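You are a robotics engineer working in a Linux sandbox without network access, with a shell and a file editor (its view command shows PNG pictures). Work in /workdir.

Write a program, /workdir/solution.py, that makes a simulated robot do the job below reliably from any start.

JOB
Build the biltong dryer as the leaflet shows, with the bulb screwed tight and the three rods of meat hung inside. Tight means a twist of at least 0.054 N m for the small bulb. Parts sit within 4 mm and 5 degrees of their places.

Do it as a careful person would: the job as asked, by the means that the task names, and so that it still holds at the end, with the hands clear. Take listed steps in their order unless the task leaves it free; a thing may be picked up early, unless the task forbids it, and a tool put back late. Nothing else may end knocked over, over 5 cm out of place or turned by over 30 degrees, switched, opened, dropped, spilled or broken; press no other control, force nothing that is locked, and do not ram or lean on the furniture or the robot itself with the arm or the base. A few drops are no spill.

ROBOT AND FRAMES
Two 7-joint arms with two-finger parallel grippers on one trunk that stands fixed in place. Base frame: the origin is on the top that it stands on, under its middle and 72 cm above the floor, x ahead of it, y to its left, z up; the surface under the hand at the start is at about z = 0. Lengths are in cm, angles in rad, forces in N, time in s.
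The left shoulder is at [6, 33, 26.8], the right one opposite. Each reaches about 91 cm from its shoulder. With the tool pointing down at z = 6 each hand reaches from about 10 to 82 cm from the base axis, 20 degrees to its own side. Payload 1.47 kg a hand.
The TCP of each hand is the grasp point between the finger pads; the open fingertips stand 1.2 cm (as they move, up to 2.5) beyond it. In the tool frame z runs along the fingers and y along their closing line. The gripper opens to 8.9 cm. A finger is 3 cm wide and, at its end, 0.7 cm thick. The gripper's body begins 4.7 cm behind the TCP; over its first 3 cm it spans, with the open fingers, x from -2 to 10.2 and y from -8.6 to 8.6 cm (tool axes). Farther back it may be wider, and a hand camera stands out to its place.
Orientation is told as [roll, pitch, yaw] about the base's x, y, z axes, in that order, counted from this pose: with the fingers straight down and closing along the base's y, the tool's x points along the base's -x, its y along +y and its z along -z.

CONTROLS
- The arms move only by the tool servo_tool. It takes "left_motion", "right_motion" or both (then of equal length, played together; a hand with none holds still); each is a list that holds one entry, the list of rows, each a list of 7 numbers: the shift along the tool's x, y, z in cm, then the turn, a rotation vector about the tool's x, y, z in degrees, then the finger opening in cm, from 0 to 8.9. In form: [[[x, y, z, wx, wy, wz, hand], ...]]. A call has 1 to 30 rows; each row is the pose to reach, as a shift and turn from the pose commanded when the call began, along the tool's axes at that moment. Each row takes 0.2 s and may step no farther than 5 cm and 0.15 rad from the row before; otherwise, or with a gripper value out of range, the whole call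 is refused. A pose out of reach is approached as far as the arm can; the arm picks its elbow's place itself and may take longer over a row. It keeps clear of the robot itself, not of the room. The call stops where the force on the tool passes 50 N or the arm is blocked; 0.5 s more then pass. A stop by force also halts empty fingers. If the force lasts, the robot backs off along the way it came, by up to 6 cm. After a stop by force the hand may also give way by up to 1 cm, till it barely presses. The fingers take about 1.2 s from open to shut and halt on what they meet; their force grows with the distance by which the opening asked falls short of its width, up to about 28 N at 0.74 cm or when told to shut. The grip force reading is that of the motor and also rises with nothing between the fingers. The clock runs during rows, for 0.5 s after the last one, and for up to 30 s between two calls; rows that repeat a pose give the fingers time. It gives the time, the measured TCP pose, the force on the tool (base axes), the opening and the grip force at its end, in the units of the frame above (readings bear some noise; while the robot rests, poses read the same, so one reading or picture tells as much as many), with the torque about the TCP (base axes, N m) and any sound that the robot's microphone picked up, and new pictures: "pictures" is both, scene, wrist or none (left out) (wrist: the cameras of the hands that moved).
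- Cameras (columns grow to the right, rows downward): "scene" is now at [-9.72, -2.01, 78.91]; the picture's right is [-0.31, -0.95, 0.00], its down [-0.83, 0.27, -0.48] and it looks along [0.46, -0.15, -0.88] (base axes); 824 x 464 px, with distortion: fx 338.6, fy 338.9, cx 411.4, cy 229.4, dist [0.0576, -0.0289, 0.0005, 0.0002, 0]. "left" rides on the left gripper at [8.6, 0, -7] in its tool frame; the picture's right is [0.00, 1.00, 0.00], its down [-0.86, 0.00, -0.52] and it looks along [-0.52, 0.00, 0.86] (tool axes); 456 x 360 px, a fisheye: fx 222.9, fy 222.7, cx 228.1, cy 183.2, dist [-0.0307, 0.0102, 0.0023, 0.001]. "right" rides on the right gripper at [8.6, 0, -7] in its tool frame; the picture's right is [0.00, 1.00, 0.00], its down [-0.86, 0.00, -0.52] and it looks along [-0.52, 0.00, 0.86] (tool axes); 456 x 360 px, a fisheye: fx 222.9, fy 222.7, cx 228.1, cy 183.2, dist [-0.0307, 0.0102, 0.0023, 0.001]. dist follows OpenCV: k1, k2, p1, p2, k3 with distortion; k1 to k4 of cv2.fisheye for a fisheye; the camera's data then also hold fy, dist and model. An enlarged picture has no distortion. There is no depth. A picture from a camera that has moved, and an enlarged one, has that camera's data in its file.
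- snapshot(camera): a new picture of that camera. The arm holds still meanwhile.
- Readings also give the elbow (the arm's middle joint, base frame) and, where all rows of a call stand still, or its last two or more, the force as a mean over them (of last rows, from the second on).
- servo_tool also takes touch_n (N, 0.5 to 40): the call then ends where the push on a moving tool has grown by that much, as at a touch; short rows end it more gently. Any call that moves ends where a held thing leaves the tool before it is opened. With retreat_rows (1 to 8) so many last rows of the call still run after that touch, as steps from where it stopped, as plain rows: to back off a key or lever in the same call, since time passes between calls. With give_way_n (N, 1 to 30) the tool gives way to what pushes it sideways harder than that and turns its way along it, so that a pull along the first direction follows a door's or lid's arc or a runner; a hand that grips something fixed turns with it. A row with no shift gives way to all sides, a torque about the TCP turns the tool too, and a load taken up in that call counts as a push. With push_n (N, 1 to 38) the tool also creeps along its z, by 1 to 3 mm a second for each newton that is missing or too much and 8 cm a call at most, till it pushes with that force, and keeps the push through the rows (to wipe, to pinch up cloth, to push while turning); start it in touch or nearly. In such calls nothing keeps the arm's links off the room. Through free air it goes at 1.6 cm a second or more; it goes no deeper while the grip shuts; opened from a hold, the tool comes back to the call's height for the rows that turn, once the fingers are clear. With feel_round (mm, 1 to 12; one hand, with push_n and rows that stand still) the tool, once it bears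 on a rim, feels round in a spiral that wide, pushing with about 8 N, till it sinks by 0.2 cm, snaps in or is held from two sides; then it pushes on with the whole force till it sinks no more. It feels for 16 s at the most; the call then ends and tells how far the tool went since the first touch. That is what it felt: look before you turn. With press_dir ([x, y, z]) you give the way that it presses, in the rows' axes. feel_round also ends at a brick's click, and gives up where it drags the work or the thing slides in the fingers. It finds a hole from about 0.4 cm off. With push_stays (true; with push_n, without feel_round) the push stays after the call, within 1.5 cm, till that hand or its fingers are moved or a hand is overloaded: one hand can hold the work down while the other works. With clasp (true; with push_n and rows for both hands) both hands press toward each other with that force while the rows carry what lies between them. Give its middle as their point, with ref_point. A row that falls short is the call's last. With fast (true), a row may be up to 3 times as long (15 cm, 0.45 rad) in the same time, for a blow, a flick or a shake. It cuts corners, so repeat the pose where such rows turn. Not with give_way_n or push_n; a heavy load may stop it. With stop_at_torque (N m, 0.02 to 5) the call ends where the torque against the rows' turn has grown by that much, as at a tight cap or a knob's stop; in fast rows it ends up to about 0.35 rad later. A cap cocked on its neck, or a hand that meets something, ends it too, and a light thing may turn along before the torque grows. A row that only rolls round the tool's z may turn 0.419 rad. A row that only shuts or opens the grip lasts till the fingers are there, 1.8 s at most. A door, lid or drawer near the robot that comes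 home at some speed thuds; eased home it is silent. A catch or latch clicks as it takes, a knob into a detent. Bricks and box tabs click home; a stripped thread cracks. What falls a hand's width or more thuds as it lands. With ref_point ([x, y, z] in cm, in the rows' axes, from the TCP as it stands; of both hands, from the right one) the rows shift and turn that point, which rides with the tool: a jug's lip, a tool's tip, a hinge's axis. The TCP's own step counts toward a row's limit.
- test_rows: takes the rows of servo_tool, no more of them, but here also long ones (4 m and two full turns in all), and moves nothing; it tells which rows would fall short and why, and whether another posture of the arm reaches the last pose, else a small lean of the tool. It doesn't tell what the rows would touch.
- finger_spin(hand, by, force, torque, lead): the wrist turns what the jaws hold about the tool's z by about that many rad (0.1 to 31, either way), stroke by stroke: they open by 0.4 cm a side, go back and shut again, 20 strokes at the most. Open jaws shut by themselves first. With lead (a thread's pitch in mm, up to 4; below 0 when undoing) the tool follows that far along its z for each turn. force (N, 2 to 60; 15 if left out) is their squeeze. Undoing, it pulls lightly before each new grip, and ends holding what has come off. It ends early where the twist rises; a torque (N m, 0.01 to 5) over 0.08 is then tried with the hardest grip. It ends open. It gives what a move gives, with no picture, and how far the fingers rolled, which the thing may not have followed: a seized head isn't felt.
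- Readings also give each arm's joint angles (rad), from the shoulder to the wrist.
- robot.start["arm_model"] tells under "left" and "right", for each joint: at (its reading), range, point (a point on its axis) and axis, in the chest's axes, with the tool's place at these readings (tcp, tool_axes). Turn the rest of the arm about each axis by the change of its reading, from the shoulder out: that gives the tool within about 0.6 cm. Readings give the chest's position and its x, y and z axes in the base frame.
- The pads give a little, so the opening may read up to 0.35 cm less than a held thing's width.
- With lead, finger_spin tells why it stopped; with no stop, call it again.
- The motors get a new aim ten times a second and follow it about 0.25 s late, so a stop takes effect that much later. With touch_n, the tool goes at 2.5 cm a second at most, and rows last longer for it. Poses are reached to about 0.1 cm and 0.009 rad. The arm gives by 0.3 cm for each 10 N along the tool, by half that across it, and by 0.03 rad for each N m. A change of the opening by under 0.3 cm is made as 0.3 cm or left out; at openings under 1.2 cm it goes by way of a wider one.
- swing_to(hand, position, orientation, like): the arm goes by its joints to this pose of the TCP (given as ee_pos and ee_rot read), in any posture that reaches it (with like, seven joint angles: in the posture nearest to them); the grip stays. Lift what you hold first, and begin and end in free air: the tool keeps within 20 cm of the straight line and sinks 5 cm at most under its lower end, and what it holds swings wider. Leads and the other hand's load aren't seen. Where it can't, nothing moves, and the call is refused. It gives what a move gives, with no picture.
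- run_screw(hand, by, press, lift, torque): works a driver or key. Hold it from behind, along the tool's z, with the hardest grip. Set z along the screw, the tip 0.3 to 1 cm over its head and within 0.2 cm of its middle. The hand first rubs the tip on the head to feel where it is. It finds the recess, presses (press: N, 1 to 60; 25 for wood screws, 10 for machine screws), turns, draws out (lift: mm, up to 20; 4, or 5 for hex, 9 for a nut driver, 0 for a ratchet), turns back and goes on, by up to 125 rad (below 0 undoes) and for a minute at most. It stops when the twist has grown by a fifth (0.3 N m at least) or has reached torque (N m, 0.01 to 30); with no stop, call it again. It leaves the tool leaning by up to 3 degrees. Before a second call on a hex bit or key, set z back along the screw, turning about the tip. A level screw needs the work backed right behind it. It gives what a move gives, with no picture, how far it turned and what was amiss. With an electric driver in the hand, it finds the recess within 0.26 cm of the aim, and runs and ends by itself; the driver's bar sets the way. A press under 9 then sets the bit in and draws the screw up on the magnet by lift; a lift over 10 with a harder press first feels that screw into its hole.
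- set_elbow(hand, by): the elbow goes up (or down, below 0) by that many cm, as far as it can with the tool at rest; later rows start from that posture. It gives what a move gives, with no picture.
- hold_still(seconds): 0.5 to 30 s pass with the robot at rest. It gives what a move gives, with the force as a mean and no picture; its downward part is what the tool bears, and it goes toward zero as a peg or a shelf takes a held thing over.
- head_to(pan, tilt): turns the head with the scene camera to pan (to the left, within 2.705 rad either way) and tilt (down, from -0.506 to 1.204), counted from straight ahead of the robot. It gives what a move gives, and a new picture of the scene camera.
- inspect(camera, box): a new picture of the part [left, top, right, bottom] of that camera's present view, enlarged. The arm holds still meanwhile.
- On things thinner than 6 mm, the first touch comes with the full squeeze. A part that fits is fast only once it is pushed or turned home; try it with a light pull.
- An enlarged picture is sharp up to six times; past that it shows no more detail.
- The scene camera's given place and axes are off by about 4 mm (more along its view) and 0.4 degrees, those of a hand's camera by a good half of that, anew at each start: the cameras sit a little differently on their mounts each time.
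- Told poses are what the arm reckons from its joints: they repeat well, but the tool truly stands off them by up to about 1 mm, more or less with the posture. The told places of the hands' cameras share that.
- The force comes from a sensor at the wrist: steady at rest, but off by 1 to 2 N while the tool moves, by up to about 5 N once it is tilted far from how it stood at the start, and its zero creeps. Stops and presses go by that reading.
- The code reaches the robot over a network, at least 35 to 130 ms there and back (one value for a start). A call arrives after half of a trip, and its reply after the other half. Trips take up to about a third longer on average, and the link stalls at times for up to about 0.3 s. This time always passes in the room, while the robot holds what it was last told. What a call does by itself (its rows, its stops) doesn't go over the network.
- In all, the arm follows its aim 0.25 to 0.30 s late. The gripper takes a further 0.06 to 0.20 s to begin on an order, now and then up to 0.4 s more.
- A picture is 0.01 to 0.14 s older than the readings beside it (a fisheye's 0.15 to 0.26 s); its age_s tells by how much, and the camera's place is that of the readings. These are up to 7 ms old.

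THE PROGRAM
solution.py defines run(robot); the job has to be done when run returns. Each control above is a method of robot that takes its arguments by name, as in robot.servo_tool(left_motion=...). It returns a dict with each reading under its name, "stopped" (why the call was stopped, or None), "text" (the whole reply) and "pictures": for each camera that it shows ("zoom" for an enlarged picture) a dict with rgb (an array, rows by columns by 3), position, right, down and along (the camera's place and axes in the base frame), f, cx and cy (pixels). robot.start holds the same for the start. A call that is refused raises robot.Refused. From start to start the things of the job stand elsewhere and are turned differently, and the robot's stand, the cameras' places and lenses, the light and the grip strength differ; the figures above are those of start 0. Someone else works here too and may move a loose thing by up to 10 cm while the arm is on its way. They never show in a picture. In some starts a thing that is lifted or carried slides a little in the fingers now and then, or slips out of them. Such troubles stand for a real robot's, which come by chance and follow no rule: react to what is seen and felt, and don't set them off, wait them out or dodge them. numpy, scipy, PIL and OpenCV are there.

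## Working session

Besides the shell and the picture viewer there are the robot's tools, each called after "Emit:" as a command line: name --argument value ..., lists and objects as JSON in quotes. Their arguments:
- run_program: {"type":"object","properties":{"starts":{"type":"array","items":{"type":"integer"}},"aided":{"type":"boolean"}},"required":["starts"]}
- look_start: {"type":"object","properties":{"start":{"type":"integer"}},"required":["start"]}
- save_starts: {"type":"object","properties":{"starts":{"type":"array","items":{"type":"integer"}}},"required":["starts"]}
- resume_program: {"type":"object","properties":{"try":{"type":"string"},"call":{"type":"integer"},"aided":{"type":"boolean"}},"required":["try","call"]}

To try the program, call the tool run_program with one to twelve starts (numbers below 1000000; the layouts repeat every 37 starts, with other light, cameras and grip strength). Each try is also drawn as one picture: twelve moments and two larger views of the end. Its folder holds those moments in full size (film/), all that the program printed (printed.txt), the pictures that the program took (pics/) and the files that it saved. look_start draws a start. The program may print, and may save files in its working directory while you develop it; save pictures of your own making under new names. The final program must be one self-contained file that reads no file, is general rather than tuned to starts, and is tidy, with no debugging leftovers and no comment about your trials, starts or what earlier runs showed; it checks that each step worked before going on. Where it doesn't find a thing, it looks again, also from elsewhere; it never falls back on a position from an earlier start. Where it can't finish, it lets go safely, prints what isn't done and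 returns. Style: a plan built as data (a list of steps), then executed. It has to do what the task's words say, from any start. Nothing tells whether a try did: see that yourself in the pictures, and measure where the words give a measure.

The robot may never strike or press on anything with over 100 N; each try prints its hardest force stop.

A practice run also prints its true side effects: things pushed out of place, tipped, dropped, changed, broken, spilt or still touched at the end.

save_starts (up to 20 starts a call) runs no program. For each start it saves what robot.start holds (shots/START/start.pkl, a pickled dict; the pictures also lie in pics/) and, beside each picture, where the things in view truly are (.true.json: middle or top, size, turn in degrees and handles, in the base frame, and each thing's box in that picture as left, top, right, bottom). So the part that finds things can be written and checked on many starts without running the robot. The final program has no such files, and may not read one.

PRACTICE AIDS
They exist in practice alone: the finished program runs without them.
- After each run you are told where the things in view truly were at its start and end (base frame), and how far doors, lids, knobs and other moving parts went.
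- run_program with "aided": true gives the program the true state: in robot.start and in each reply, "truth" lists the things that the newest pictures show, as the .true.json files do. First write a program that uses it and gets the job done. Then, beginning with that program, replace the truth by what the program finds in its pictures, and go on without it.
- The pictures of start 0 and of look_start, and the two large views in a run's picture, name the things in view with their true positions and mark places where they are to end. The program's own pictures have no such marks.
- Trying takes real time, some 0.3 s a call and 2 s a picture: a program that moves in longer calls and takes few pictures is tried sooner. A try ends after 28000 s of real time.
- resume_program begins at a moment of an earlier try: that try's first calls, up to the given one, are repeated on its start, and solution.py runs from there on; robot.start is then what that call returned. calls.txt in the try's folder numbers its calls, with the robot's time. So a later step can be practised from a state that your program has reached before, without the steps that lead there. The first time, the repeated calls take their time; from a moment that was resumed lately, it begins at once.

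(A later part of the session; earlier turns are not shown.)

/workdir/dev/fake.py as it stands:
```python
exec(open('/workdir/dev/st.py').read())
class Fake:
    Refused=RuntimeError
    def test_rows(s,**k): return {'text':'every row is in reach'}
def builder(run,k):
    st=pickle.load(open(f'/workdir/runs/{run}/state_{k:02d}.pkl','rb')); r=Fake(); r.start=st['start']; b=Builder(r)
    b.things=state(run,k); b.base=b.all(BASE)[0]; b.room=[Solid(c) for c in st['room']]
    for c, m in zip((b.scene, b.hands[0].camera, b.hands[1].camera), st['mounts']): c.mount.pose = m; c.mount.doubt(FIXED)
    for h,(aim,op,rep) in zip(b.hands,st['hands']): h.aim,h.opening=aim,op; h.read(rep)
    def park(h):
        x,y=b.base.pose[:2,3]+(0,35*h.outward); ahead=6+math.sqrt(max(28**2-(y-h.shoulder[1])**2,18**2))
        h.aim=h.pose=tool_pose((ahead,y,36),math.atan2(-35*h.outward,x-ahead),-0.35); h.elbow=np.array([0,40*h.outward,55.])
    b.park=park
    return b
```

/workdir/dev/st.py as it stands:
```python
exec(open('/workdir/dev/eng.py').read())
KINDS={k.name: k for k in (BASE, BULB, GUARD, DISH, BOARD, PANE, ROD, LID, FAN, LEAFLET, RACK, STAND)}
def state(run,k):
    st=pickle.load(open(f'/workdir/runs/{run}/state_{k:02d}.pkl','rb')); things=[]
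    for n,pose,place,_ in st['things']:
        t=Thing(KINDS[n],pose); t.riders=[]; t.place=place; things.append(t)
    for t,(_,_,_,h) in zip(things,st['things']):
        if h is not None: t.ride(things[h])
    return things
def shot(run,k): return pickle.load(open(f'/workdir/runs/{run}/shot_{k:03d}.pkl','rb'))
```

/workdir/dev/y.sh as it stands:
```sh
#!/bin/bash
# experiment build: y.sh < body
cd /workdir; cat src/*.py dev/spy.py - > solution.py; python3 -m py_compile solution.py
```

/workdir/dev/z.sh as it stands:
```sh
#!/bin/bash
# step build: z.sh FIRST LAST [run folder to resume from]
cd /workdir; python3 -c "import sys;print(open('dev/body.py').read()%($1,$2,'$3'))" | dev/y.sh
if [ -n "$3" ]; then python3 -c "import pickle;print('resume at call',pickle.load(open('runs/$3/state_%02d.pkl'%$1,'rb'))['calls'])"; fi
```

Emit:
run_program --starts '[6,18]'

```text
start 6: the program ran to its end; ended at 188 s after 552 calls; force stops 0; side effects: none; picture: runs/020_start6/film.png
truly, at the start (base frame, cm): dryer base middle [26.0, -18.5, 2.2], turned -90.0 degrees; bulb guard middle [28.3, 7.0, 4.0], turned -90.0 degrees; drip dish middle [24.4, 26.8, 2.0], turned 89.0 degrees; end board middle [43.1, 18.0, 8.1], turned 180.0 degrees; window pane middle [34.5, 18.0, 7.4], turned -90.0 degrees; drip dish middle [5.2, 18.5, 1.3], turned 161.0 degrees; end board middle [47.7, 18.0, 8.1], turned 180.0 degrees; window pane middle [38.7, 18.0, 7.4], turned -90.0 degrees; rod of biltong middle [38.5, -56.5, 8.6], turned -94.0 degrees; rod of biltong middle [42.7, -56.8, 8.6], turned -94.0 degrees; rod of biltong middle [46.9, -57.0, 8.6], turned -94.0 degrees; dryer lid middle [21.7, -61.4, 2.3], turned 58.0 degrees; round fan middle [26.4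, 36.1, 1.5], turned 124.0 degrees; small bulb middle [29.1, 14.0, 3.3], turned -90.0 degrees; biltong dryer leaflet middle [47.6, -18.5, 13.3], turned -90.0 degrees; panel rack middle [33.5, 18.0, 1.6], turned -90.0 degrees
truly, at the end (base frame, cm): dryer base middle [26.0, -18.5, 2.2], turned -90.0 degrees; bulb guard middle [28.3, 7.0, 4.0], turned -90.0 degrees; drip dish middle [24.4, 26.8, 2.0], turned 89.0 degrees; end board middle [43.1, 18.0, 8.1], turned 180.0 degrees; window pane middle [34.5, 18.0, 7.4], turned -90.0 degrees; drip dish middle [5.2, 18.5, 1.3], turned 161.0 degrees; end board middle [47.7, 18.0, 8.1], turned 180.0 degrees; window pane middle [38.7, 18.0, 7.4], turned -90.0 degrees; rod of biltong middle [38.5, -56.5, 8.6], turned -94.0 degrees; rod of biltong middle [42.7, -56.8, 8.6], turned -94.0 degrees; rod of biltong middle [46.9, -57.0, 8.6], turned -94.0 degrees; dryer lid middle [21.7, -61.4, 2.3], turned 58.0 degrees; round fan middle [26.4, 36.1, 1.5], turned 124.0 degrees; small bulb middle [29.1, 14.0, 3.3], turned -90.0 degrees; rod stand middle [33.5, -56.2, 7.1], turned -94.0 degrees; panel rack middle [33.5, 18.0, 1.6], turned -90.0 degrees
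base (26.60 -18.72 0.03 y-0.1 t0.0)
set the guard over the bulb
y 8  l t15 r 43     .     l t 0 r178 l t 0 r158 l t 0 r123 l t 0 r239
y12  l t 0 r 75 l t15 r116 l t15 r234 l t15 r216 l t15 r229 l t 0 r252
y16  l t 0 r 84 l t15 r216 l t15 r210 l t15 r179 l t15 r183 l t15 r164
y20  l t15 r200 l t15 r160 l t30 r185 l t30 r182 l t30 r150 l t15 r187
y23  l t15 r208   FAIL    l t30 r186 l t30 r181 l t30 r184 l t30 r150
y33      .         .         .         .         .     l t30 r180
y43  l t30 r174 l t30 r182 l t30 r176 l t30 r174 l t30 r185 l t30 r159
y47  l t15 r186 l t30 r212 l t30 r159 l t30 r159 l t30 r149 l t15 r179
y53  l t15 r129 l t15 r144 l t15 r166 l t15 r159 l t15 r217 l t 0 r259
set the right dish in its pocket
y 8      .         .     l t15 r 69 l t 0 r 59 l t 0 r133 l t 0 r141
y12  r t 0 r311 r t 0 r112 l t30 r236 l t 0 r327 l t 0 r264 l t 0 r148
y16  l t15 r108 l t 0 r 65 l t15 r269 l t 0 r 75 l t15 r151 l t15 r128
y20  l t30 r 90 l t30 r191 l t15 r 72 l t15 r135 l t15 r201 l t 0 r286
y23    FAIL        .       FAIL        .     l t30 r 67 l t15 r212
y33      .         .         .         .         .         .    
y43  l t15 r208     .         .         .     l t30 r198 l t15 r194
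y47  l t15 r131 l t15 r148 l t15 r205 l t15 r207 l t15 r113 l t 0 r 67
y53  l t 0 r 64 l t 0 r299 l t15 r300 l t 0 r 99 l t 0 r 77 l t 0 r 75
set the fan in the collar
y 8      .         .     l t 0 r338 l t 0 r189 l t 0 r268 l t 0 r128
y12  l t 0 r 62 l t 0 r 69 l t15 r226 l t15 r203 l t15 r161 l t 0 r235
y16  l t 0 r186 l t15 r233 l t15 r213 l t15 r186 l t15 r173 l t15 r200
y20  l t15 r207 l t30 r236 l t30 r214 l t30 r181 l t30 r149 l t15 r181
y23  l t15 r200   FAIL    l t30 r182 l t30 r173 l t30 r178 l t30 r158
y33      .         .         .         .         .     l t30 r179
y43  l t30 r184 l t30 r181 l t30 r173 l t30 r183 l t30 r181 l t30 r215
y47  l t15 r175 l t30 r150 l t30 r160 l t30 r162 l t30 r144 l t15 r185
y53  l t15 r227 l t15 r146 l t15 r197 l t15 r161 l t15 r217 l t 0 r104

start 18: the program ran to its end; ended at 93 s after 210 calls; force stops 0; side effects: none; picture: runs/020_start18/film.png
truly, at the start (base frame, cm): dryer base middle [27.5, 11.4, 2.2], turned -90.0 degrees; bulb guard middle [30.9, 30.8, 3.3], turned 111.0 degrees; drip dish middle [24.5, 62.9, 1.9], turned 155.0 degrees; end board middle [43.1, 48.0, 8.1], turned -180.0 degrees; window pane middle [34.5, 48.0, 7.4], turned -90.0 degrees; drip dish middle [19.6, 41.3, 2.0], turned -173.0 degrees; end board middle [47.7, 48.0, 8.1], turned -180.0 degrees; window pane middle [38.7, 48.0, 7.4], turned -90.0 degrees; rod of biltong middle [41.4, -27.3, 8.6], turned -90.0 degrees; rod of biltong middle [45.6, -27.3, 8.6], turned -90.0 degrees; rod of biltong middle [49.8, -27.2, 8.6], turned -90.0 degrees; dryer lid middle [28.2, -27.4, 2.3], turned -90.0 degrees; round fan middle [6.3, 56.3, 1.5], turned 143.0 degrees; small bulb middle [29.1, 44.0, 3.3], turned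 -90.0 degrees; biltong dryer leaflet middle [51.4, 10.4, 13.3], turned -98.0 degrees; panel rack middle [33.5, 48.0, 1.6], turned -90.0 degrees
truly, at the end (base frame, cm): dryer base middle [27.5, 11.4, 2.2], turned -90.0 degrees; bulb guard middle [30.9, 30.8, 3.3], turned 111.0 degrees; drip dish middle [24.5, 62.9, 1.9], turned 155.0 degrees; end board middle [43.1, 48.0, 8.1], turned -180.0 degrees; window pane middle [34.5, 48.0, 7.4], turned -90.0 degrees; drip dish middle [19.6, 41.3, 2.0], turned -173.0 degrees; end board middle [47.7, 48.0, 8.1], turned -180.0 degrees; window pane middle [38.7, 48.0, 7.4], turned -90.0 degrees; rod of biltong middle [41.4, -27.3, 8.6], turned -90.0 degrees; rod of biltong middle [45.6, -27.3, 8.6], turned -90.0 degrees; rod of biltong middle [49.8, -27.2, 8.6], turned -90.0 degrees; dryer lid middle [28.2, -27.4, 2.3], turned -90.0 degrees; round fan middle [6.3, 56.3, 1.5], turned 143.0 degrees; small bulb middle [29.1, 44.0, 3.3], turned -90.0 degrees; rod stand middle [36.4, -27.3, 7.1], turned -90.0 degrees; panel rack middle [33.5, 48.0, 1.6], turned -90.0 degrees
base (27.67 11.83 -0.02 y0.5 t0.0)
set the guard over the bulb
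y 8  r t30 r 34     .     r t 0 r155 r t 0 r135 r t 0 r108 r t 0 r289
y12  l t 0 r139 l t15 r300 l t15 r224 l t15 r216 l t15 r174 l t 0 r 66
y16  l t15 r146 l t15 r145 l t30 r218 l t15 r184 l t15 r174 l t15 r151
y20  l t30 r149 l t30 r144 l t30 r192 l t30 r181 l t30 r156 l t15 r179
y23  l t30 r184 l t30 r164 l t30 r180 l t30 r182 l t30 r187 l t30 r179
y33      .         .         .         .         .     l t30 r173
y43  l t30 r185 l t30 r181 l t30 r184 l t30 r185 l t30 r182 l t30 r210
y47  l t15 r182 l t30 r179 l t30 r172 l t30 r173 l t30 r179 l t15 r179
y53  l t15 r123 l t15 r179 l t15 r178 l t15 r152 l t15 r174 l t 0 r116
set the right dish in its pocket
y 8      .         .         .     r t15 r212 r t 0 r134 r t 0 r164
y12  l t15 r126 l t 0 r 50 l t 0 r 82 l t 0 r304 l t 0 r 71 l t 0 r230
y16  l t 0 r 57 l t15 r135 l t15 r240 l t 0 r270 l t15 r186 l t 0 r224
y20  l t30 r168 l t30 r293 l t15 r210 l t30 r149 l t30 r244 l t15 r186
y23  l t15 r219     .         .         .         .     l t30 r175
y33      .         .         .         .         .         .    
y43  l t30 r129     .         .         .     l t30 r195 l t30 r215
y47  l t15 r150 l t30 r231 l t30 r132 l t30 r139 l t30 r178 l t 0 r285
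y53  l t 0 r 81 l t15 r223 l t 0 r 90 l t 0 r289 l t 0 r242 l t 0 r 88
set the fan in the collar
y 8      .         .     r t 0 r147 r t 0 r133 r t 0 r152 r t 0 r103
y12  l t 0 r 72 l t 0 r 71 l t15 r227 l t15 r200 l t15 r231 l t15 r236
y16  l t15 r147 l t15 r148 l t15 r143 l t15 r189 l t15 r184 l t15 r244
y20  l t30 r131 l t30 r158 l t30 r208 l t30 r174 l t30 r150 l t15 r226
y23  l t30 r178 l t30 r169 l t30 r187 l t30 r175 l t30 r157 l t30 r216
y33      .         .         .         .         .     l t30 r184
y43  l t30 r187 l t30 r173 l t30 r178 l t30 r173 l t30 r184 l t30 r212
y47  l t15 r182 l t30 r211 l t30 r175 l t30 r175 l t30 r140 l t15 r180
y53  l t15 r227 l t15 r210 l t15 r156 l t15 r153 l t15 r139 l t 0 r256
```

```bash
cd /workdir
dev/z.sh 0 13
```

```text
(no output)
```

Emit:
run_program --starts '[3,4,5,6,7,8,9,10,11,12,13,14]'

```text
start 3: the program ran to its end; ended at 355 s after 177 calls; force stops 0; side effects: none; picture: runs/021_start3/film.png
truly, at the start (base frame, cm): dryer base middle [31.0, -13.5, 2.2], turned -90.0 degrees; bulb guard middle [11.3, 20.9, 3.3], turned -50.0 degrees; drip dish middle [23.9, 37.5, 1.9], turned 76.0 degrees; end board middle [48.1, 23.0, 8.1], turned 180.0 degrees; window pane middle [39.5, 23.0, 7.4], turned -90.0 degrees; drip dish middle [27.3, 25.0, 2.0], turned -90.0 degrees; end board middle [52.7, 23.0, 8.1], turned 180.0 degrees; window pane middle [43.7, 23.0, 7.4], turned -90.0 degrees; rod of biltong middle [42.3, -54.1, 8.6], turned -81.0 degrees; rod of biltong middle [46.5, -53.5, 8.6], turned -81.0 degrees; rod of biltong middle [50.6, -52.8, 8.6], turned -81.0 degrees; dryer lid middle [29.3, -56.2, 2.3], turned -81.0 degrees; round fan middle [25.5, 16.0, 2.2], turned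 -90.0 degrees; small bulb middle [34.1, 19.0, 3.3], turned -90.0 degrees; biltong dryer leaflet middle [54.0, -15.0, 13.3], turned -87.0 degrees; panel rack middle [38.5, 23.0, 1.6], turned -90.0 degrees
truly, at the end (base frame, cm): dryer base middle [31.0, -13.5, 2.2], turned -90.0 degrees; bulb guard middle [31.1, -13.5, 5.7], turned -51.0 degrees; drip dish middle [31.1, -20.2, 2.3], turned -89.0 degrees; end board middle [31.1, -1.9, 8.4], turned -90.0 degrees; window pane middle [39.5, 23.0, 7.4], turned -90.0 degrees; drip dish middle [31.2, -6.7, 2.3], turned -90.0 degrees; end board middle [52.7, 23.0, 8.1], turned 180.0 degrees; window pane middle [43.7, 23.0, 7.4], turned -90.0 degrees; rod of biltong middle [42.3, -54.1, 8.6], turned -81.0 degrees; rod of biltong middle [46.5, -53.5, 8.6], turned -81.0 degrees; rod of biltong middle [50.6, -52.8, 8.6], turned -81.0 degrees; dryer lid middle [29.3, -56.2, 2.3], turned -81.0 degrees; round fan middle [25.5, 16.0, 2.2], turned -90.0 degrees; rod stand middle [37.4, -54.9, 7.1], turned -81.0 degrees; panel rack middle [38.5, 23.0, 1.6], turned -90.0 degrees
GIVE UP 5 neither hand can take the end board to its place

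start 4: the program ran to its end; ended at 876 s after 496 calls; force stops 0; side effects: none; picture: runs/021_start4/film.png
truly, at the start (base frame, cm): dryer base middle [31.0, -13.5, 2.2], turned -90.0 degrees; bulb guard middle [61.0, 15.8, 3.3], turned -131.0 degrees; drip dish middle [24.5, 36.6, 2.0], turned 144.0 degrees; end board middle [48.1, 23.0, 8.1], turned 180.0 degrees; window pane middle [39.5, 23.0, 7.4], turned -90.0 degrees; drip dish middle [24.6, 24.6, 2.0], turned -26.0 degrees; end board middle [52.7, 23.0, 8.1], turned 180.0 degrees; window pane middle [43.7, 23.0, 7.4], turned -90.0 degrees; rod of biltong middle [51.4, -51.2, 8.6], turned -89.0 degrees; rod of biltong middle [55.6, -51.2, 8.6], turned -89.0 degrees; rod of biltong middle [59.8, -51.1, 8.6], turned -89.0 degrees; dryer lid middle [34.3, -56.9, 2.3], turned -166.0 degrees; round fan middle [18.0, 13.5, 1.5], turned -90.0 degrees; small bulb middle [34.1, 19.0, 3.3], turned -90.0 degrees; panel rack middle [38.5, 23.0, 1.6], turned -90.0 degrees; biltong dryer leaflet middle [54.5, -14.7, 13.3], turned -90.0 degrees
truly, at the end (base frame, cm): dryer base middle [30.9, -13.3, 2.2], turned -92.0 degrees; bulb guard middle [31.1, -13.3, 5.7], turned -178.0 degrees; drip dish middle [30.8, -20.3, 2.3], turned 88.0 degrees; end board middle [31.5, -1.9, 8.4], turned -92.0 degrees; window pane middle [36.6, -13.6, 9.1], turned -92.0 degrees; drip dish middle [31.4, -6.5, 2.3], turned 88.0 degrees; end board middle [30.6, -24.8, 8.4], turned 88.0 degrees; window pane middle [25.5, -13.1, 9.1], turned -92.0 degrees; rod of biltong middle [27.9, -13.3, 10.2], turned 88.0 degrees; rod of biltong middle [31.1, -13.3, 10.2], turned -92.0 degrees; dryer lid middle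 [31.0, -13.2, 16.6], turned -92.0 degrees; round fan middle [17.9, 13.4, 1.5], turned -93.0 degrees; panel rack middle [38.5, 23.0, 1.6], turned -90.0 degrees; rod stand middle [46.2, -51.3, 7.1], turned -89.0 degrees
SLIP dish (27.00 35.25 15.54 y50.3 t0.7) 0.087, -0.593, -0.515, 2.126, 0.035, 1.698, 1.143]
right_elbow: [-6.79, -34.5, 53.7]
left joints allow a turn about the tool's z of: [5.061, -3.665]
chest position: [0.0, 0.01, 26.8]
chest axes: [[1.0, 0.0003, 0.0], [-0.0003, 1.0, 0.0], [0.0, 0.0, 1.0]]
head pan, tilt: [-0.267, 1.016]
heard: thud
stopped in row 8 (left hand): the held thing left the tool; the commanded pose is now the measured one
set the right dish in its pocket: the dish slipped from the fingers
set the fan in the collar: the base was not where it had been
GIVE UP 12 the right hand cannot get out of the way
the left hand cannot get out of the way
the right hand cannot get out of the way

start 5: the program ran to its end; ended at 646 s after 377 calls; force stops 0; side effects: none; picture: runs/021_start5/film.png
truly, at the start (base frame, cm): dryer base middle [31.0, -8.5, 2.2], turned -90.0 degrees; bulb guard middle [33.3, 17.0, 4.0], turned -90.0 degrees; drip dish middle [24.6, 43.0, 1.9], turned -56.0 degrees; end board middle [48.1, 28.0, 8.1], turned 180.0 degrees; window pane middle [39.5, 28.0, 7.4], turned -90.0 degrees; drip dish middle [17.0, 22.7, 1.3], turned -11.0 degrees; end board middle [52.7, 28.0, 8.1], turned 180.0 degrees; window pane middle [43.7, 28.0, 7.4], turned -90.0 degrees; rod of biltong middle [45.9, -50.5, 8.6], turned -104.0 degrees; rod of biltong middle [49.9, -51.6, 8.6], turned -104.0 degrees; rod of biltong middle [54.0, -52.6, 8.6], turned -104.0 degrees; dryer lid middle [34.2, -51.1, 2.3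], turned -99.0 degrees; round fan middle [34.7, 36.1, 2.2], turned -88.0 degrees; small bulb middle [34.1, 24.0, 3.3], turned -90.0 degrees; biltong dryer leaflet middle [53.5, -8.5, 13.3], turned -90.0 degrees; panel rack middle [38.5, 28.0, 1.6], turned -90.0 degrees
truly, at the end (base frame, cm): dryer base middle [31.6, -8.3, 2.2], turned -92.0 degrees; bulb guard middle [31.7, -8.3, 5.7], turned -121.0 degrees; drip dish middle [31.9, -1.6, 2.3], turned -92.0 degrees; end board middle [32.1, 3.2, 8.4], turned -91.0 degrees; drip dish middle [31.6, -15.0, 2.3], turned -92.0 degrees; end board middle [31.4, -19.8, 8.4], turned 88.0 degrees; window pane middle [26.2, -8.3, 9.1], turned -92.0 degrees; rod of biltong middle [28.6, -8.1, 10.2], turned 88.0 degrees; dryer lid middle [31.8, -8.4, 16.6], turned -91.0 degrees; round fan middle [31.8, -8.3, 18.3], turned -134.0 degrees; rod stand middle [40.7, -49.2, 7.1], turned -104.0 degrees; panel rack middle [38.4, 28.0, 1.6], turned -90.0 degrees

start 6: the program ran to its end; ended at 1002 s after 612 calls; force stops 0; side effects: none; picture: runs/021_start6/film.png
truly, at the start (base frame, cm): dryer base middle [26.0, -18.5, 2.2], turned -90.0 degrees; bulb guard middle [28.3, 7.0, 4.0], turned -90.0 degrees; drip dish middle [24.4, 26.8, 2.0], turned 89.0 degrees; end board middle [43.1, 18.0, 8.1], turned 180.0 degrees; window pane middle [34.5, 18.0, 7.4], turned -90.0 degrees; drip dish middle [5.2, 18.5, 1.3], turned 161.0 degrees; end board middle [47.7, 18.0, 8.1], turned 180.0 degrees; window pane middle [38.7, 18.0, 7.4], turned -90.0 degrees; rod of biltong middle [38.5, -56.5, 8.6], turned -94.0 degrees; rod of biltong middle [42.7, -56.8, 8.6], turned -94.0 degrees; rod of biltong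 middle [46.9, -57.0, 8.6], turned -94.0 degrees; dryer lid middle [21.7, -61.4, 2.3], turned 58.0 degrees; round fan middle [26.4, 36.1, 1.5], turned 124.0 degrees; small bulb middle [29.1, 14.0, 3.3], turned -90.0 degrees; biltong dryer leaflet middle [47.6, -18.5, 13.3], turned -90.0 degrees; panel rack middle [33.5, 18.0, 1.6], turned -90.0 degrees
truly, at the end (base frame, cm): dryer base middle [26.0, -18.5, 2.2], turned -90.0 degrees; bulb guard middle [26.2, -18.4, 5.7], turned -103.0 degrees; drip dish middle [26.0, 13.8, 2.9], turned 159.0 degrees; end board middle [43.1, 18.0, 8.1], turned -180.0 degrees; window pane middle [34.5, 18.0, 7.4], turned -90.0 degrees; drip dish middle [26.2, -11.7, 2.3], turned -89.0 degrees; end board middle [47.7, 18.0, 8.1], turned -180.0 degrees; window pane middle [38.7, 18.0, 7.4], turned -90.0 degrees; rod of biltong middle [38.5, -56.5, 8.6], turned -94.0 degrees; rod of biltong middle [42.7, -56.8, 8.6], turned -94.0 degrees; rod of biltong middle [46.9, -57.0, 8.6], turned -94.0 degrees; dryer lid middle [21.7, -61.4, 2.3], turned 58.0 degrees; round fan middle [26.4, 36.1, 1.5], turned 124.0 degrees; rod stand middle [33.5, -56.2, 7.1], turned -94.0 degrees; panel rack middle [33.5, 18.0, 1.6], turned -90.0 degrees
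set the guard over the bulb: the guard was not where it had been
SLIP dish (26.82 9.42 12.65 y88.2 t0.1)  [-0.108, -0.592, -0.646, 2.068, -0.049, 1.768, 0.981]
right_elbow: [-7.11, -34.7, 53.5]
left joints allow a turn about the tool's z of: [3.142, -3.84]
chest position: [0.01, -0.02, 26.82]
chest axes: [[1.0, 0.0, 0.0], [0.0, 1.0, 0.0], [0.0, 0.0, 1.0]]
head pan, tilt: [-0.347, 1.136]
heard: thud
stopped in row 18 (left hand): the held thing left the tool; the commanded pose is now the measured one
set the left dish in its pocket: the dish slipped from the fingers
set the right dish in its pocket: the dish was not where it had been
set the right dish in its pocket: the dish was not where it had been
set the right dish in its pocket: the dish was not where it had been
set the right dish in its pocket: the dish was not where it had been
set the right dish in its pocket: the dish was not where it had been
set the right dish in its pocket: the dish was not where it had been
GIVE UP 3 too many attempts have failed

start 7: the program ran to its end; ended at 350 s after 177 calls; force stops 0; side effects: none; picture: runs/021_start7/film.png
truly, at the start (base frame, cm): dryer base middle [26.0, -13.5, 2.2], turned -90.0 degrees; bulb guard middle [22.1, 15.4, 4.0], turned -73.0 degrees; drip dish middle [22.0, 39.6, 1.7], turned 104.0 degrees; end board middle [43.1, 23.0, 8.1], turned 180.0 degrees; window pane middle [34.5, 23.0, 7.4], turned -90.0 degrees; drip dish middle [22.3, 25.0, 2.0], turned -90.0 degrees; end board middle [47.7, 23.0, 8.1], turned 180.0 degrees; window pane middle [38.7, 23.0, 7.4], turned -90.0 degrees; rod of biltong middle [47.5, -52.3, 8.6], turned -96.0 degrees; rod of biltong middle [51.7, -52.8, 8.6], turned -96.0 degrees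; rod of biltong middle [55.9, -53.2, 8.6], turned -96.0 degrees; dryer lid middle [26.2, -54.7, 2.3], turned -25.0 degrees; round fan middle [5.7, 14.7, 1.5], turned -95.0 degrees; small bulb middle [29.1, 19.0, 3.3], turned -90.0 degrees; biltong dryer leaflet middle [47.8, -13.7, 13.3], turned -91.0 degrees; panel rack middle [33.5, 23.0, 1.6], turned -90.0 degrees
truly, at the end (base frame, cm): dryer base middle [26.0, -13.5, 2.2], turned -90.0 degrees; bulb guard middle [26.2, -13.5, 5.7], turned -87.0 degrees; drip dish middle [26.2, -20.3, 2.3], turned 90.0 degrees; end board middle [26.1, -1.9, 8.4], turned -90.0 degrees; window pane middle [34.5, 23.0, 7.4], turned -90.0 degrees; drip dish middle [26.2, -6.7, 2.3], turned -90.0 degrees; end board middle [47.7, 23.0, 8.1], turned 180.0 degrees; window pane middle [38.7, 23.0, 7.4], turned -90.0 degrees; rod of biltong middle [47.5, -52.3, 8.6], turned -96.0 degrees; rod of biltong middle [51.7, -52.8, 8.6], turned -96.0 degrees; rod of biltong middle [55.9, -53.2, 8.6], turned -96.0 degrees; dryer lid middle [26.2, -54.7, 2.3], turned -25.0 degrees; round fan middle [5.7, 14.7, 1.5], turned -95.0 degrees; panel rack middle [33.5, 23.0, 1.6], turned -90.0 degrees; rod stand middle [42.6, -51.8, 7.1], turned -96.0 degrees
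GIVE UP 5 neither hand can take the end board to its place

start 8: the program ran to its end; ended at 363 s after 177 calls; force stops 0; side effects: none; picture: runs/021_start8/film.png
truly, at the start (base frame, cm): dryer base middle [31.0, -13.5, 2.2], turned -90.0 degrees; bulb guard middle [33.2, 14.0, 4.0], turned -93.0 degrees; drip dish middle [20.1, 37.5, 1.7], turned 54.0 degrees; end board middle [48.4, 24.4, 8.1], turned 177.0 degrees; window pane middle [39.8, 24.7, 7.4], turned -93.0 degrees; drip dish middle [31.4, 34.8, 2.0], turned 29.0 degrees; end board middle [53.0, 24.2, 8.1], turned 177.0 degrees; window pane middle [44.0, 24.6, 7.4], turned -93.0 degrees; rod of biltong middle [42.9, -53.4, 8.6], turned -99.0 degrees; rod of biltong middle [47.1, -54.1, 8.6], turned -99.0 degrees; rod of biltong middle [51.2, -54.7, 8.6], turned -99.0 degrees; dryer lid middle [29.9, -51.3, 2.3], turned -99.0 degrees; round fan middle [25.5, 18.4, 2.2], turned -93.0 degrees; small bulb middle [34.3, 21.0, 3.3], turned -93.0 degrees; biltong dryer leaflet middle [52.9, -13.0, 13.3], turned -88.0 degrees; panel rack middle [38.8, 24.8, 1.6], turned -93.0 degrees
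truly, at the end (base frame, cm): dryer base middle [30.9, -13.5, 2.2], turned -91.0 degrees; bulb guard middle [31.1, -13.5, 5.7], turned -123.0 degrees; drip dish middle [31.2, -6.7, 2.3], turned 89.0 degrees; end board middle [31.3, -2.0, 8.4], turned -91.0 degrees; window pane middle [39.8, 24.7, 7.4], turned -93.0 degrees; drip dish middle [30.9, -20.4, 2.3], turned -92.0 degrees; end board middle [53.0, 24.2, 8.1], turned 177.0 degrees; window pane middle [44.0, 24.6, 7.4], turned -93.0 degrees; rod of biltong middle [42.9, -53.4, 8.6], turned -99.0 degrees; rod of biltong middle [47.1, -54.1, 8.6], turned -99.0 degrees; rod of biltong middle [51.2, -54.7, 8.6], turned -99.0 degrees; dryer lid middle [29.9, -51.3, 2.3], turned -99.0 degrees; round fan middle [25.5, 18.4, 2.2], turned -93.0 degrees; rod stand middle [38.0, -52.6, 7.1], turned -99.0 degrees; panel rack middle [38.8, 24.8, 1.6], turned -93.0 degrees
GIVE UP 5 neither hand can take the end board to its place

start 9: the program ran to its end; ended at 688 s after 380 calls; force stops 0; side effects: none; picture: runs/021_start9/film.png
truly, at the start (base frame, cm): dryer base middle [31.1, 1.5, 2.2], turned -90.0 degrees; bulb guard middle [34.1, 28.4, 4.0], turned -90.0 degrees; drip dish middle [34.0, 51.2, 2.0], turned -28.0 degrees; end board middle [49.0, 39.3, 8.1], turned 180.0 degrees; window pane middle [40.4, 39.4, 7.4], turned -90.0 degrees; drip dish middle [25.5, 39.1, 2.0], turned -91.0 degrees; end board middle [53.6, 39.3, 8.1], turned 180.0 degrees; window pane middle [44.6, 39.3, 7.4], turned -90.0 degrees; rod of biltong middle [47.1, -39.5, 8.6], turned -102.0 degrees; rod of biltong middle [51.2, -40.3, 8.6], turned -102.0 degrees; rod of biltong middle [55.3, -41.2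, 8.6], turned -102.0 degrees; dryer lid middle [25.8, -40.5, 2.1], turned 82.0 degrees; round fan middle [22.5, 52.4, 2.1], turned 122.0 degrees; small bulb middle [35.0, 35.4, 3.3], turned -90.0 degrees; biltong dryer leaflet middle [56.0, 1.3, 13.3], turned -87.0 degrees; panel rack middle [39.4, 39.4, 1.6], turned -90.0 degrees
truly, at the end (base frame, cm): dryer base middle [31.0, 1.5, 2.2], turned -90.0 degrees; bulb guard middle [31.2, 1.5, 5.7], turned -123.0 degrees; drip dish middle [31.2, 8.2, 2.3], turned -90.0 degrees; end board middle [31.2, 13.0, 8.4], turned -90.0 degrees; drip dish middle [31.2, -5.3, 2.3], turned -90.0 degrees; end board middle [31.2, -10.0, 8.4], turned 90.0 degrees; window pane middle [25.7, 1.5, 9.1], turned -90.0 degrees; rod of biltong middle [28.1, 1.6, 10.2], turned 90.0 degrees; dryer lid middle [31.2, 1.7, 16.6], turned 90.0 degrees; round fan middle [31.1, 1.6, 18.3], turned 34.0 degrees; rod stand middle [41.9, -38.4, 7.1], turned -101.0 degrees; panel rack middle [39.4, 39.4, 1.6], turned -90.0 degrees

start 10: the program ran to its end; ended at 358 s after 178 calls; force stops 0; side effects: none; picture: runs/021_start10/film.png
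truly, at the start (base frame, cm): dryer base middle [31.1, -13.5, 2.2], turned -90.0 degrees; bulb guard middle [38.0, 5.7, 3.3], turned -14.0 degrees; drip dish middle [17.6, 39.7, 1.3], turned -130.0 degrees; end board middle [48.1, 23.0, 8.1], turned 180.0 degrees; window pane middle [39.5, 23.0, 7.4], turned -90.0 degrees; drip dish middle [27.3, 25.0, 2.0], turned -90.0 degrees; end board middle [52.7, 23.0, 8.1], turned -180.0 degrees; window pane middle [43.7, 23.0, 7.4], turned -90.0 degrees; rod of biltong middle [44.7, -54.2, 8.6], turned -95.0 degrees; rod of biltong middle [48.8, -54.5, 8.6], turned -95.0 degrees; rod of biltong middle [53.0, -54.9, 8.6], turned -95.0 degrees; dryer lid middle [23.8, -52.9, 2.3], turned 160.0 degrees; round fan middle [25.5, 16.0, 2.2], turned -90.0 degrees; small bulb middle [34.1, 19.0, 3.3], turned -90.0 degrees; panel rack middle [38.5, 23.0, 1.6], turned -90.0 degrees; biltong dryer leaflet middle [53.5, -13.5, 13.3], turned -90.0 degrees
truly, at the end (base frame, cm): dryer base middle [31.1, -13.4, 2.2], turned -91.0 degrees; bulb guard middle [31.3, -13.4, 5.7], turned -30.0 degrees; drip dish middle [31.2, -20.3, 2.3], turned 89.0 degrees; end board middle [31.3, -1.9, 8.4], turned -91.0 degrees; window pane middle [39.5, 23.0, 7.4], turned -90.0 degrees; drip dish middle [31.4, -6.7, 2.3], turned -91.0 degrees; end board middle [52.7, 23.0, 8.1], turned 180.0 degrees; window pane middle [43.7, 23.0, 7.4], turned -90.0 degrees; rod of biltong middle [44.7, -54.2, 8.6], turned -95.0 degrees; rod of biltong middle [48.8, -54.5, 8.6], turned -95.0 degrees; rod of biltong middle [53.0, -54.9, 8.6], turned -95.0 degrees; dryer lid middle [23.8, -52.9, 2.3], turned 160.0 degrees; round fan middle [25.5, 16.0, 2.2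], turned -90.0 degrees; rod stand middle [39.7, -53.7, 7.1], turned -95.0 degrees; panel rack middle [38.5, 23.0, 1.6], turned -90.0 degrees
GIVE UP 5 neither hand can take the end board to its place

start 11: the program ran to its end; ended at 398 s after 206 calls; force stops 0; side effects: none; picture: runs/021_start11/film.png
truly, at the start (base frame, cm): dryer base middle [31.0, -13.5, 2.2], turned -90.0 degrees; bulb guard middle [32.6, 4.6, 3.3], turned 174.0 degrees; drip dish middle [24.3, 34.7, 2.0], turned -54.0 degrees; end board middle [48.1, 23.0, 8.1], turned 180.0 degrees; window pane middle [39.5, 23.0, 7.4], turned -90.0 degrees; drip dish middle [26.8, 20.3, 2.0], turned -172.0 degrees; end board middle [52.7, 23.0, 8.1], turned 180.0 degrees; window pane middle [43.7, 23.0, 7.4], turned -90.0 degrees; rod of biltong middle [43.5, -50.0, 8.6], turned -90.0 degrees; rod of biltong middle [47.7, -50.0, 8.6], turned -90.0 degrees; rod of biltong middle [51.9, -50.0, 8.6], turned -90.0 degrees; dryer lid middle [26.3, -56.5, 2.3], turned 133.0 degrees; round fan middle [6.9, 22.4, 1.5], turned 86.0 degrees; small bulb middle [34.1, 19.0, 3.3], turned -90.0 degrees; biltong dryer leaflet middle [53.5, -13.5, 13.3], turned -90.0 degrees; panel rack middle [38.5, 23.0, 1.6], turned -90.0 degrees
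truly, at the end (base frame, cm): dryer base middle [31.1, -13.5, 2.2], turned -90.0 degrees; bulb guard middle [31.2, -13.5, 5.7], turned 158.0 degrees; drip dish middle [31.2, -6.7, 2.3], turned -90.0 degrees; end board middle [31.2, -1.9, 8.4], turned -90.0 degrees; window pane middle [39.5, 23.0, 7.4], turned -90.0 degrees; drip dish middle [31.1, -20.2, 2.3], turned -91.0 degrees; end board middle [52.7, 23.0, 8.1], turned 180.0 degrees; window pane middle [43.7, 23.0, 7.4], turned -90.0 degrees; rod of biltong middle [43.5, -50.0, 8.6], turned -90.0 degrees; rod of biltong middle [47.7, -50.0, 8.6], turned -90.0 degrees; rod of biltong middle [51.9, -50.0, 8.6], turned -90.0 degrees; dryer lid middle [26.3, -56.5, 2.3], turned 133.0 degrees; round fan middle [6.9, 22.4, 1.5], turned 86.0 degrees; rod stand middle [38.5, -50.0, 7.1], turned -90.0 degrees; panel rack middle [38.5, 23.0, 1.6], turned -90.0 degrees
set the guard over the bulb: the guard was not where it had been
GIVE UP 5 neither hand can take the end board to its place

start 12: the program ran to its end; ended at 823 s after 469 calls; force stops 0; side effects: none; picture: runs/021_start12/film.png
truly, at the start (base frame, cm): dryer base middle [26.1, -8.5, 2.2], turned -90.0 degrees; bulb guard middle [28.7, 17.5, 4.0], turned -91.0 degrees; drip dish middle [26.8, 45.5, 1.7], turned 175.0 degrees; end board middle [43.6, 28.3, 8.1], turned 179.0 degrees; window pane middle [35.0, 28.5, 7.4], turned -91.0 degrees; drip dish middle [22.8, 30.6, 2.0], turned -91.0 degrees; end board middle [48.2, 28.3, 8.1], turned 179.0 degrees; window pane middle [39.2, 28.4, 7.4], turned -91.0 degrees; rod of biltong middle [36.1, -48.5, 8.6], turned -87.0 degrees; rod of biltong middle [40.3, -48.3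, 8.6], turned -87.0 degrees; rod of biltong middle [44.5, -48.1, 8.6], turned -87.0 degrees; dryer lid middle [15.1, -53.7, 2.3], turned 157.0 degrees; round fan middle [16.4, 21.6, 1.9], turned -157.0 degrees; small bulb middle [29.6, 24.5, 3.3], turned -91.0 degrees; biltong dryer leaflet middle [49.9, -8.4, 13.3], turned -89.0 degrees; panel rack middle [34.0, 28.5, 1.6], turned -91.0 degrees
truly, at the end (base frame, cm): dryer base middle [25.9, -8.4, 2.2], turned -91.0 degrees; bulb guard middle [26.1, -8.5, 5.7], turned -121.0 degrees; drip dish middle [26.0, -15.3, 2.3], turned 89.0 degrees; end board middle [26.2, 3.1, 8.4], turned -90.0 degrees; window pane middle [31.7, -8.5, 9.1], turned -91.0 degrees; drip dish middle [26.2, -1.6, 2.3], turned -91.0 degrees; end board middle [26.0, -19.9, 8.4], turned 89.0 degrees; window pane middle [20.6, -8.4, 9.1], turned -91.0 degrees; rod of biltong middle [29.3, -8.4, 10.2], turned -90.0 degrees; rod of biltong middle [22.9, -8.3, 10.2], turned 90.0 degrees; rod of biltong middle [26.1, -8.4, 10.2], turned -91.0 degrees; dryer lid middle [26.1, -8.4, 16.6], turned -90.0 degrees; round fan middle [16.4, 21.6, 1.9], turned -157.0 degrees; rod stand middle [31.1, -48.7, 7.1], turned -87.0 degrees; panel rack middle [34.0, 28.5, 1.6], turned -91.0 degrees
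set the right dish in its pocket: the dish was not where it had been
set the fan in the collar: the base was not where it had been
GIVE UP 12 the base is nowhere to be seen

start 13: the program ran to its end; ended at 586 s after 337 calls; force stops 0; side effects: none; picture: runs/021_start13/film.png
truly, at the start (base frame, cm): dryer base middle [31.1, -13.5, 2.2], turned -90.0 degrees; bulb guard middle [32.9, 5.8, 3.3], turned 10.0 degrees; drip dish middle [21.2, 36.9, 1.9], turned -154.0 degrees; end board middle [47.9, 24.5, 8.1], turned 180.0 degrees; window pane middle [39.3, 24.6, 7.4], turned -90.0 degrees; drip dish middle [27.1, 26.7, 2.0], turned -90.0 degrees; end board middle [52.5, 24.5, 8.1], turned 180.0 degrees; window pane middle [43.5, 24.6, 7.4], turned -90.0 degrees; rod of biltong middle [44.1, -51.1, 8.6], turned -91.0 degrees; rod of biltong middle [48.3, -51.2, 8.6], turned -91.0 degrees; rod of biltong middle [52.5, -51.3, 8.6], turned -91.0 degrees; dryer lid middle [28.4, -60.2, 2.2], turned 92.0 degrees; round fan middle [34.1, 39.4, 2.0], turned 94.0 degrees; small bulb middle [33.8, 20.7, 3.3], turned -90.0 degrees; biltong dryer leaflet middle [55.9, -12.3, 13.3], turned -88.0 degrees; panel rack middle [38.3, 24.6, 1.6], turned -90.0 degrees
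truly, at the end (base frame, cm): dryer base middle [31.0, -13.5, 2.2], turned -90.0 degrees; bulb guard middle [31.2, -13.5, 5.7], turned -5.0 degrees; drip dish middle [31.1, -20.2, 2.3], turned 90.0 degrees; end board middle [31.2, -2.0, 8.4], turned -90.0 degrees; window pane middle [36.8, -13.5, 9.1], turned -90.0 degrees; drip dish middle [31.3, -6.7, 2.3], turned -90.0 degrees; end board middle [31.2, -25.0, 8.4], turned 90.0 degrees; window pane middle [25.7, -13.5, 9.1], turned -90.0 degrees; rod of biltong middle [34.5, -13.5, 10.2], turned -90.0 degrees; rod of biltong middle [28.0, -13.5, 10.2], turned 90.0 degrees; rod of biltong middle [31.2, -13.5, 10.2], turned -90.0 degrees; dryer lid middle [28.2, -60.2, 2.2], turned 92.0 degrees; round fan middle [34.1, 39.5, 2.0], turned 93.0 degrees; rod stand middle [39.0, -50.9, 7.1], turned -91.0 degrees; panel rack middle [38.2, 24.6, 1.6], turned -91.0 degrees
GIVE UP 11 neither hand can take the lid to its place

start 14: the program crashed; ended at 694 s after 424 calls; force stops 0; side effects: none; picture: runs/021_start14/film.png
truly, at the start (base frame, cm): dryer base middle [31.1, 6.5, 2.2], turned -90.0 degrees; bulb guard middle [34.2, 32.9, 4.0], turned -90.0 degrees; drip dish middle [11.4, 43.8, 1.3], turned -16.0 degrees; end board middle [49.0, 43.9, 8.1], turned -180.0 degrees; window pane middle [40.4, 43.9, 7.4], turned -90.0 degrees; drip dish middle [31.8, 58.9, 1.8], turned 99.0 degrees; end board middle [53.6, 43.9, 8.1], turned -180.0 degrees; window pane middle [44.6, 43.9, 7.4], turned -90.0 degrees; rod of biltong middle [53.7, -31.5, 8.6], turned -94.0 degrees; rod of biltong middle [57.9, -31.8, 8.6], turned -94.0 degrees; rod of biltong middle [62.1, -32.1, 8.6],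 turned -94.0 degrees; dryer lid middle [33.2, -34.6, 2.2], turned -103.0 degrees; round fan middle [26.4, 36.8, 2.2], turned -90.0 degrees; small bulb middle [35.0, 39.9, 3.3], turned -90.0 degrees; panel rack middle [39.4, 43.9, 1.6], turned -90.0 degrees; biltong dryer leaflet middle [53.5, 6.5, 13.3], turned -90.0 degrees
truly, at the end (base frame, cm): dryer base middle [31.1, 6.5, 2.2], turned -90.0 degrees; bulb guard middle [31.3, 6.6, 5.7], turned -135.0 degrees; drip dish middle [31.2, 13.4, 2.3], turned -90.0 degrees; end board middle [31.3, 18.1, 8.4], turned -90.0 degrees; window pane middle [36.8, 6.5, 9.1], turned -90.0 degrees; drip dish middle [31.3, -0.4, 2.3], turned -90.0 degrees; end board middle [31.2, -5.0, 8.4], turned 90.0 degrees; window pane middle [25.7, 6.5, 9.1], turned -90.0 degrees; rod of biltong middle [28.1, 6.6, 10.2], turned 90.0 degrees; rod of biltong middle [31.3, 6.5, 10.2], turned -90.0 degrees; dryer lid middle [31.2, 6.5, 16.6], turned -90.0 degrees; round fan middle [26.4, 36.8, 2.2], turned -90.0 degrees; panel rack middle [39.3, 43.9, 1.6], turned -90.0 degrees; rod stand middle [48.8, -31.2, 7.1], turned -94.0 degrees
slide the far pane down its grooves: the pane was not where it had been
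put on the lid: the lid does not sit in its place
put on the lid: the base was not where it had been
Traceback (most recent call last):
  File "solution.py", line 1604, in run
    try: b.perform(PLAN[k])
         ~~~~~~~~~^^^^^^^^^
  File "solution.py", line 1506, in perform
    self.find_again(self.base)
    ~~~~~~~~~~~~~~~^^^^^^^^^^^
  File "solution.py", line 1324, in find_again
    if not (self.seek(thing, pictures, ((x - 15, x + 15), (y - 15, y + 15)))
            ~~~~~~~~~^^^^^^^^^^^^^^^^^^^^^^^^^^^^^^^^^^^^^^^^^^^^^^^^^^^^^^^
  File "solution.py", line 1056, in seek
    for score, pose in search(stand_in.shape, pictures, scenery, area, kind.floor, kind.turns, 10):
                       ~~~~~~^^^^^^^^^^^^^^^^^^^^^^^^^^^^^^^^^^^^^^^^^^^^^^^^^^^^^^^^^^^^^^^^^^^^^
  File "solution.py", line 711, in search
    edges = sum(under(view(round(2 * point[2]) / 2).edges, point, spin) * complex(direction * spin).conjugate() ** 2
            ~~~~~~~~~~~~~~~~~~~~~~~~~~~~~~~~~~~~~~~~~~~~~~~~~~~~~~~~~~~~~~~~~~~~~~~~~~~~~~~~~~~~~~~~~~~~~~~~~~~~~~~~
ZeroDivisionError: division by zero
```

```bash
cd /workdir; grep -A12 '== step 5' runs/021_start3/log.txt | cut -c1-330; echo; grep -A22 '== step 11' runs/021_start13/log.txt | cut -c1-250; echo; grep -h -E '^   base' runs/021_start*/log.txt | awk '{print $2}' | sort | uniq -c | tr '\n' ' '
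```

```text
== step 5 stand the right end board in its slot calls 166 cpu 59
   no reach: ['row 26 (row 26: the arm is stretched; short by 3.6 cm and 0.087 rad; another posture of the arm reaches the last pose)']
   no reach: ['row 26 (row 26: the arm is stretched; short by 2.9 cm and 0.07 rad; another posture of the arm reaches the last pose)']
   option refused left True (52.69 22.94 15.01 y-90.1 t0.1)
   no reach: ['row 26 (row 26: the arm is stretched; short by 3.7 cm and 0.087 rad; another posture of the arm reaches the last pose)']
   no reach: ['row 26 (row 26: the arm is stretched; short by 2.9 cm and 0.07 rad; another posture of the arm reaches the last pose)']
   option refused left True (52.69 22.94 15.01 y89.9 t0.1)
   no reach: ['row 13, 14, 15, 16, 17, 18, 19, 20, 21, 22 (row 13: the arm is stretched; short by 10.0 cm and 0.297 rad; another posture of the arm reaches the las
   no reach: ['row 12, 13, 14, 15, 16, 17, 18, 19, 20, 21 (row 12: the arm is stretched; short by 2.3 cm and 0.087 rad; another posture of the arm reaches the last
   option refused right True (52.69 22.94 15.01 y-90.1 t0.1)
   no reach: ['row 10, 11, 12, 13, 14, 15, 16, 17, 18, 19, 20 (row 10: the arm is stretched; short by 10.2 cm and 0.035 rad; another posture of the arm reaches the
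   no reach: ['row 9, 10, 11, 12, 13, 14, 15, 16, 17, 18, 19, 20 (row 9: the arm is stretched; short by 5.0 cm and 0.017 rad; another posture of the arm reaches th
   option refused right True (52.69 22.94 15.01 y89.9 t0.1)

== step 11 put on the lid calls 333 cpu 93
   option refused right False (28.29 -60.18 4.62 y-118.7 t2.4)
   option refused right False (28.29 -60.18 4.62 y-133.7 t2.4)
   option refused right False (28.29 -60.18 4.62 y-103.7 t2.4)
   option refused right False (28.28 -60.19 4.94 y-148.7 t12.5)
   option refused right False (28.28 -60.19 4.94 y-133.8 t12.6)
   option refused right False (28.28 -60.19 4.94 y-118.9 t12.8)
   option refused right False (28.29 -60.18 4.62 y-88.7 t2.4)
   option refused right False (28.28 -60.19 4.94 y31.3 t12.5)
   option refused right False (28.28 -60.19 4.94 y151.0 t16.0)
   option refused right False (28.28 -60.19 4.94 y-103.9 t13.2)
   option refused right False (28.29 -60.18 4.62 y-73.7 t2.4)
   option refused right False (28.27 -60.19 5.10 y-133.8 t27.5)
   option refused right False (28.27 -60.19 5.10 y-148.7 t27.4)
   option refused right False (28.27 -60.19 5.10 y90.7 t28.5)
   option refused right False (28.27 -60.19 5.10 y-119.0 t27.7)
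   option refused right False (28.28 -60.19 4.94 y-89.0 t13.7)
   option refused right False (28.27 -60.19 5.10 y-104.1 t28.0)
   option refused right False (28.27 -60.19 5.10 y150.7 t30.9)
   option refused right False (28.27 -60.19 5.10 y105.7 t29.1)
   option refused right False (28.27 -60.19 5.10 y-163.5 t27.6)
   option refused right False (28.28 -60.19 4.94 y-74.0 t14.3)
   option refused right False (28.27 -60.19 5.10 y135.6 t30.3)

      1 0.15       1 0.21       1 0.22       2 0.23       1 0.25       1 0.30       1 0.39       1 0.40       1 0.45       2 0.47       2 0.49       2 0.54       1 0.59       3 0.60       1 0.61       1 0.64       1 0.66       4 0.68       3 0.69       8 0.70       9 0.71       9 0.72       6 0.73      12 0.74       9 0.75       9 0.76      10 0.77       5 0.78       6 0.79       6 0.80       5 0.81       6 0.82      10 0.83       6 0.84      13 0.85       6 0.86       7 0.87      13 0.88       8 0.89      10 0.90       6 0.91      16 0.92       9 0.93       3 0.94       9 0.95       2 0.96       1 0.97 
```

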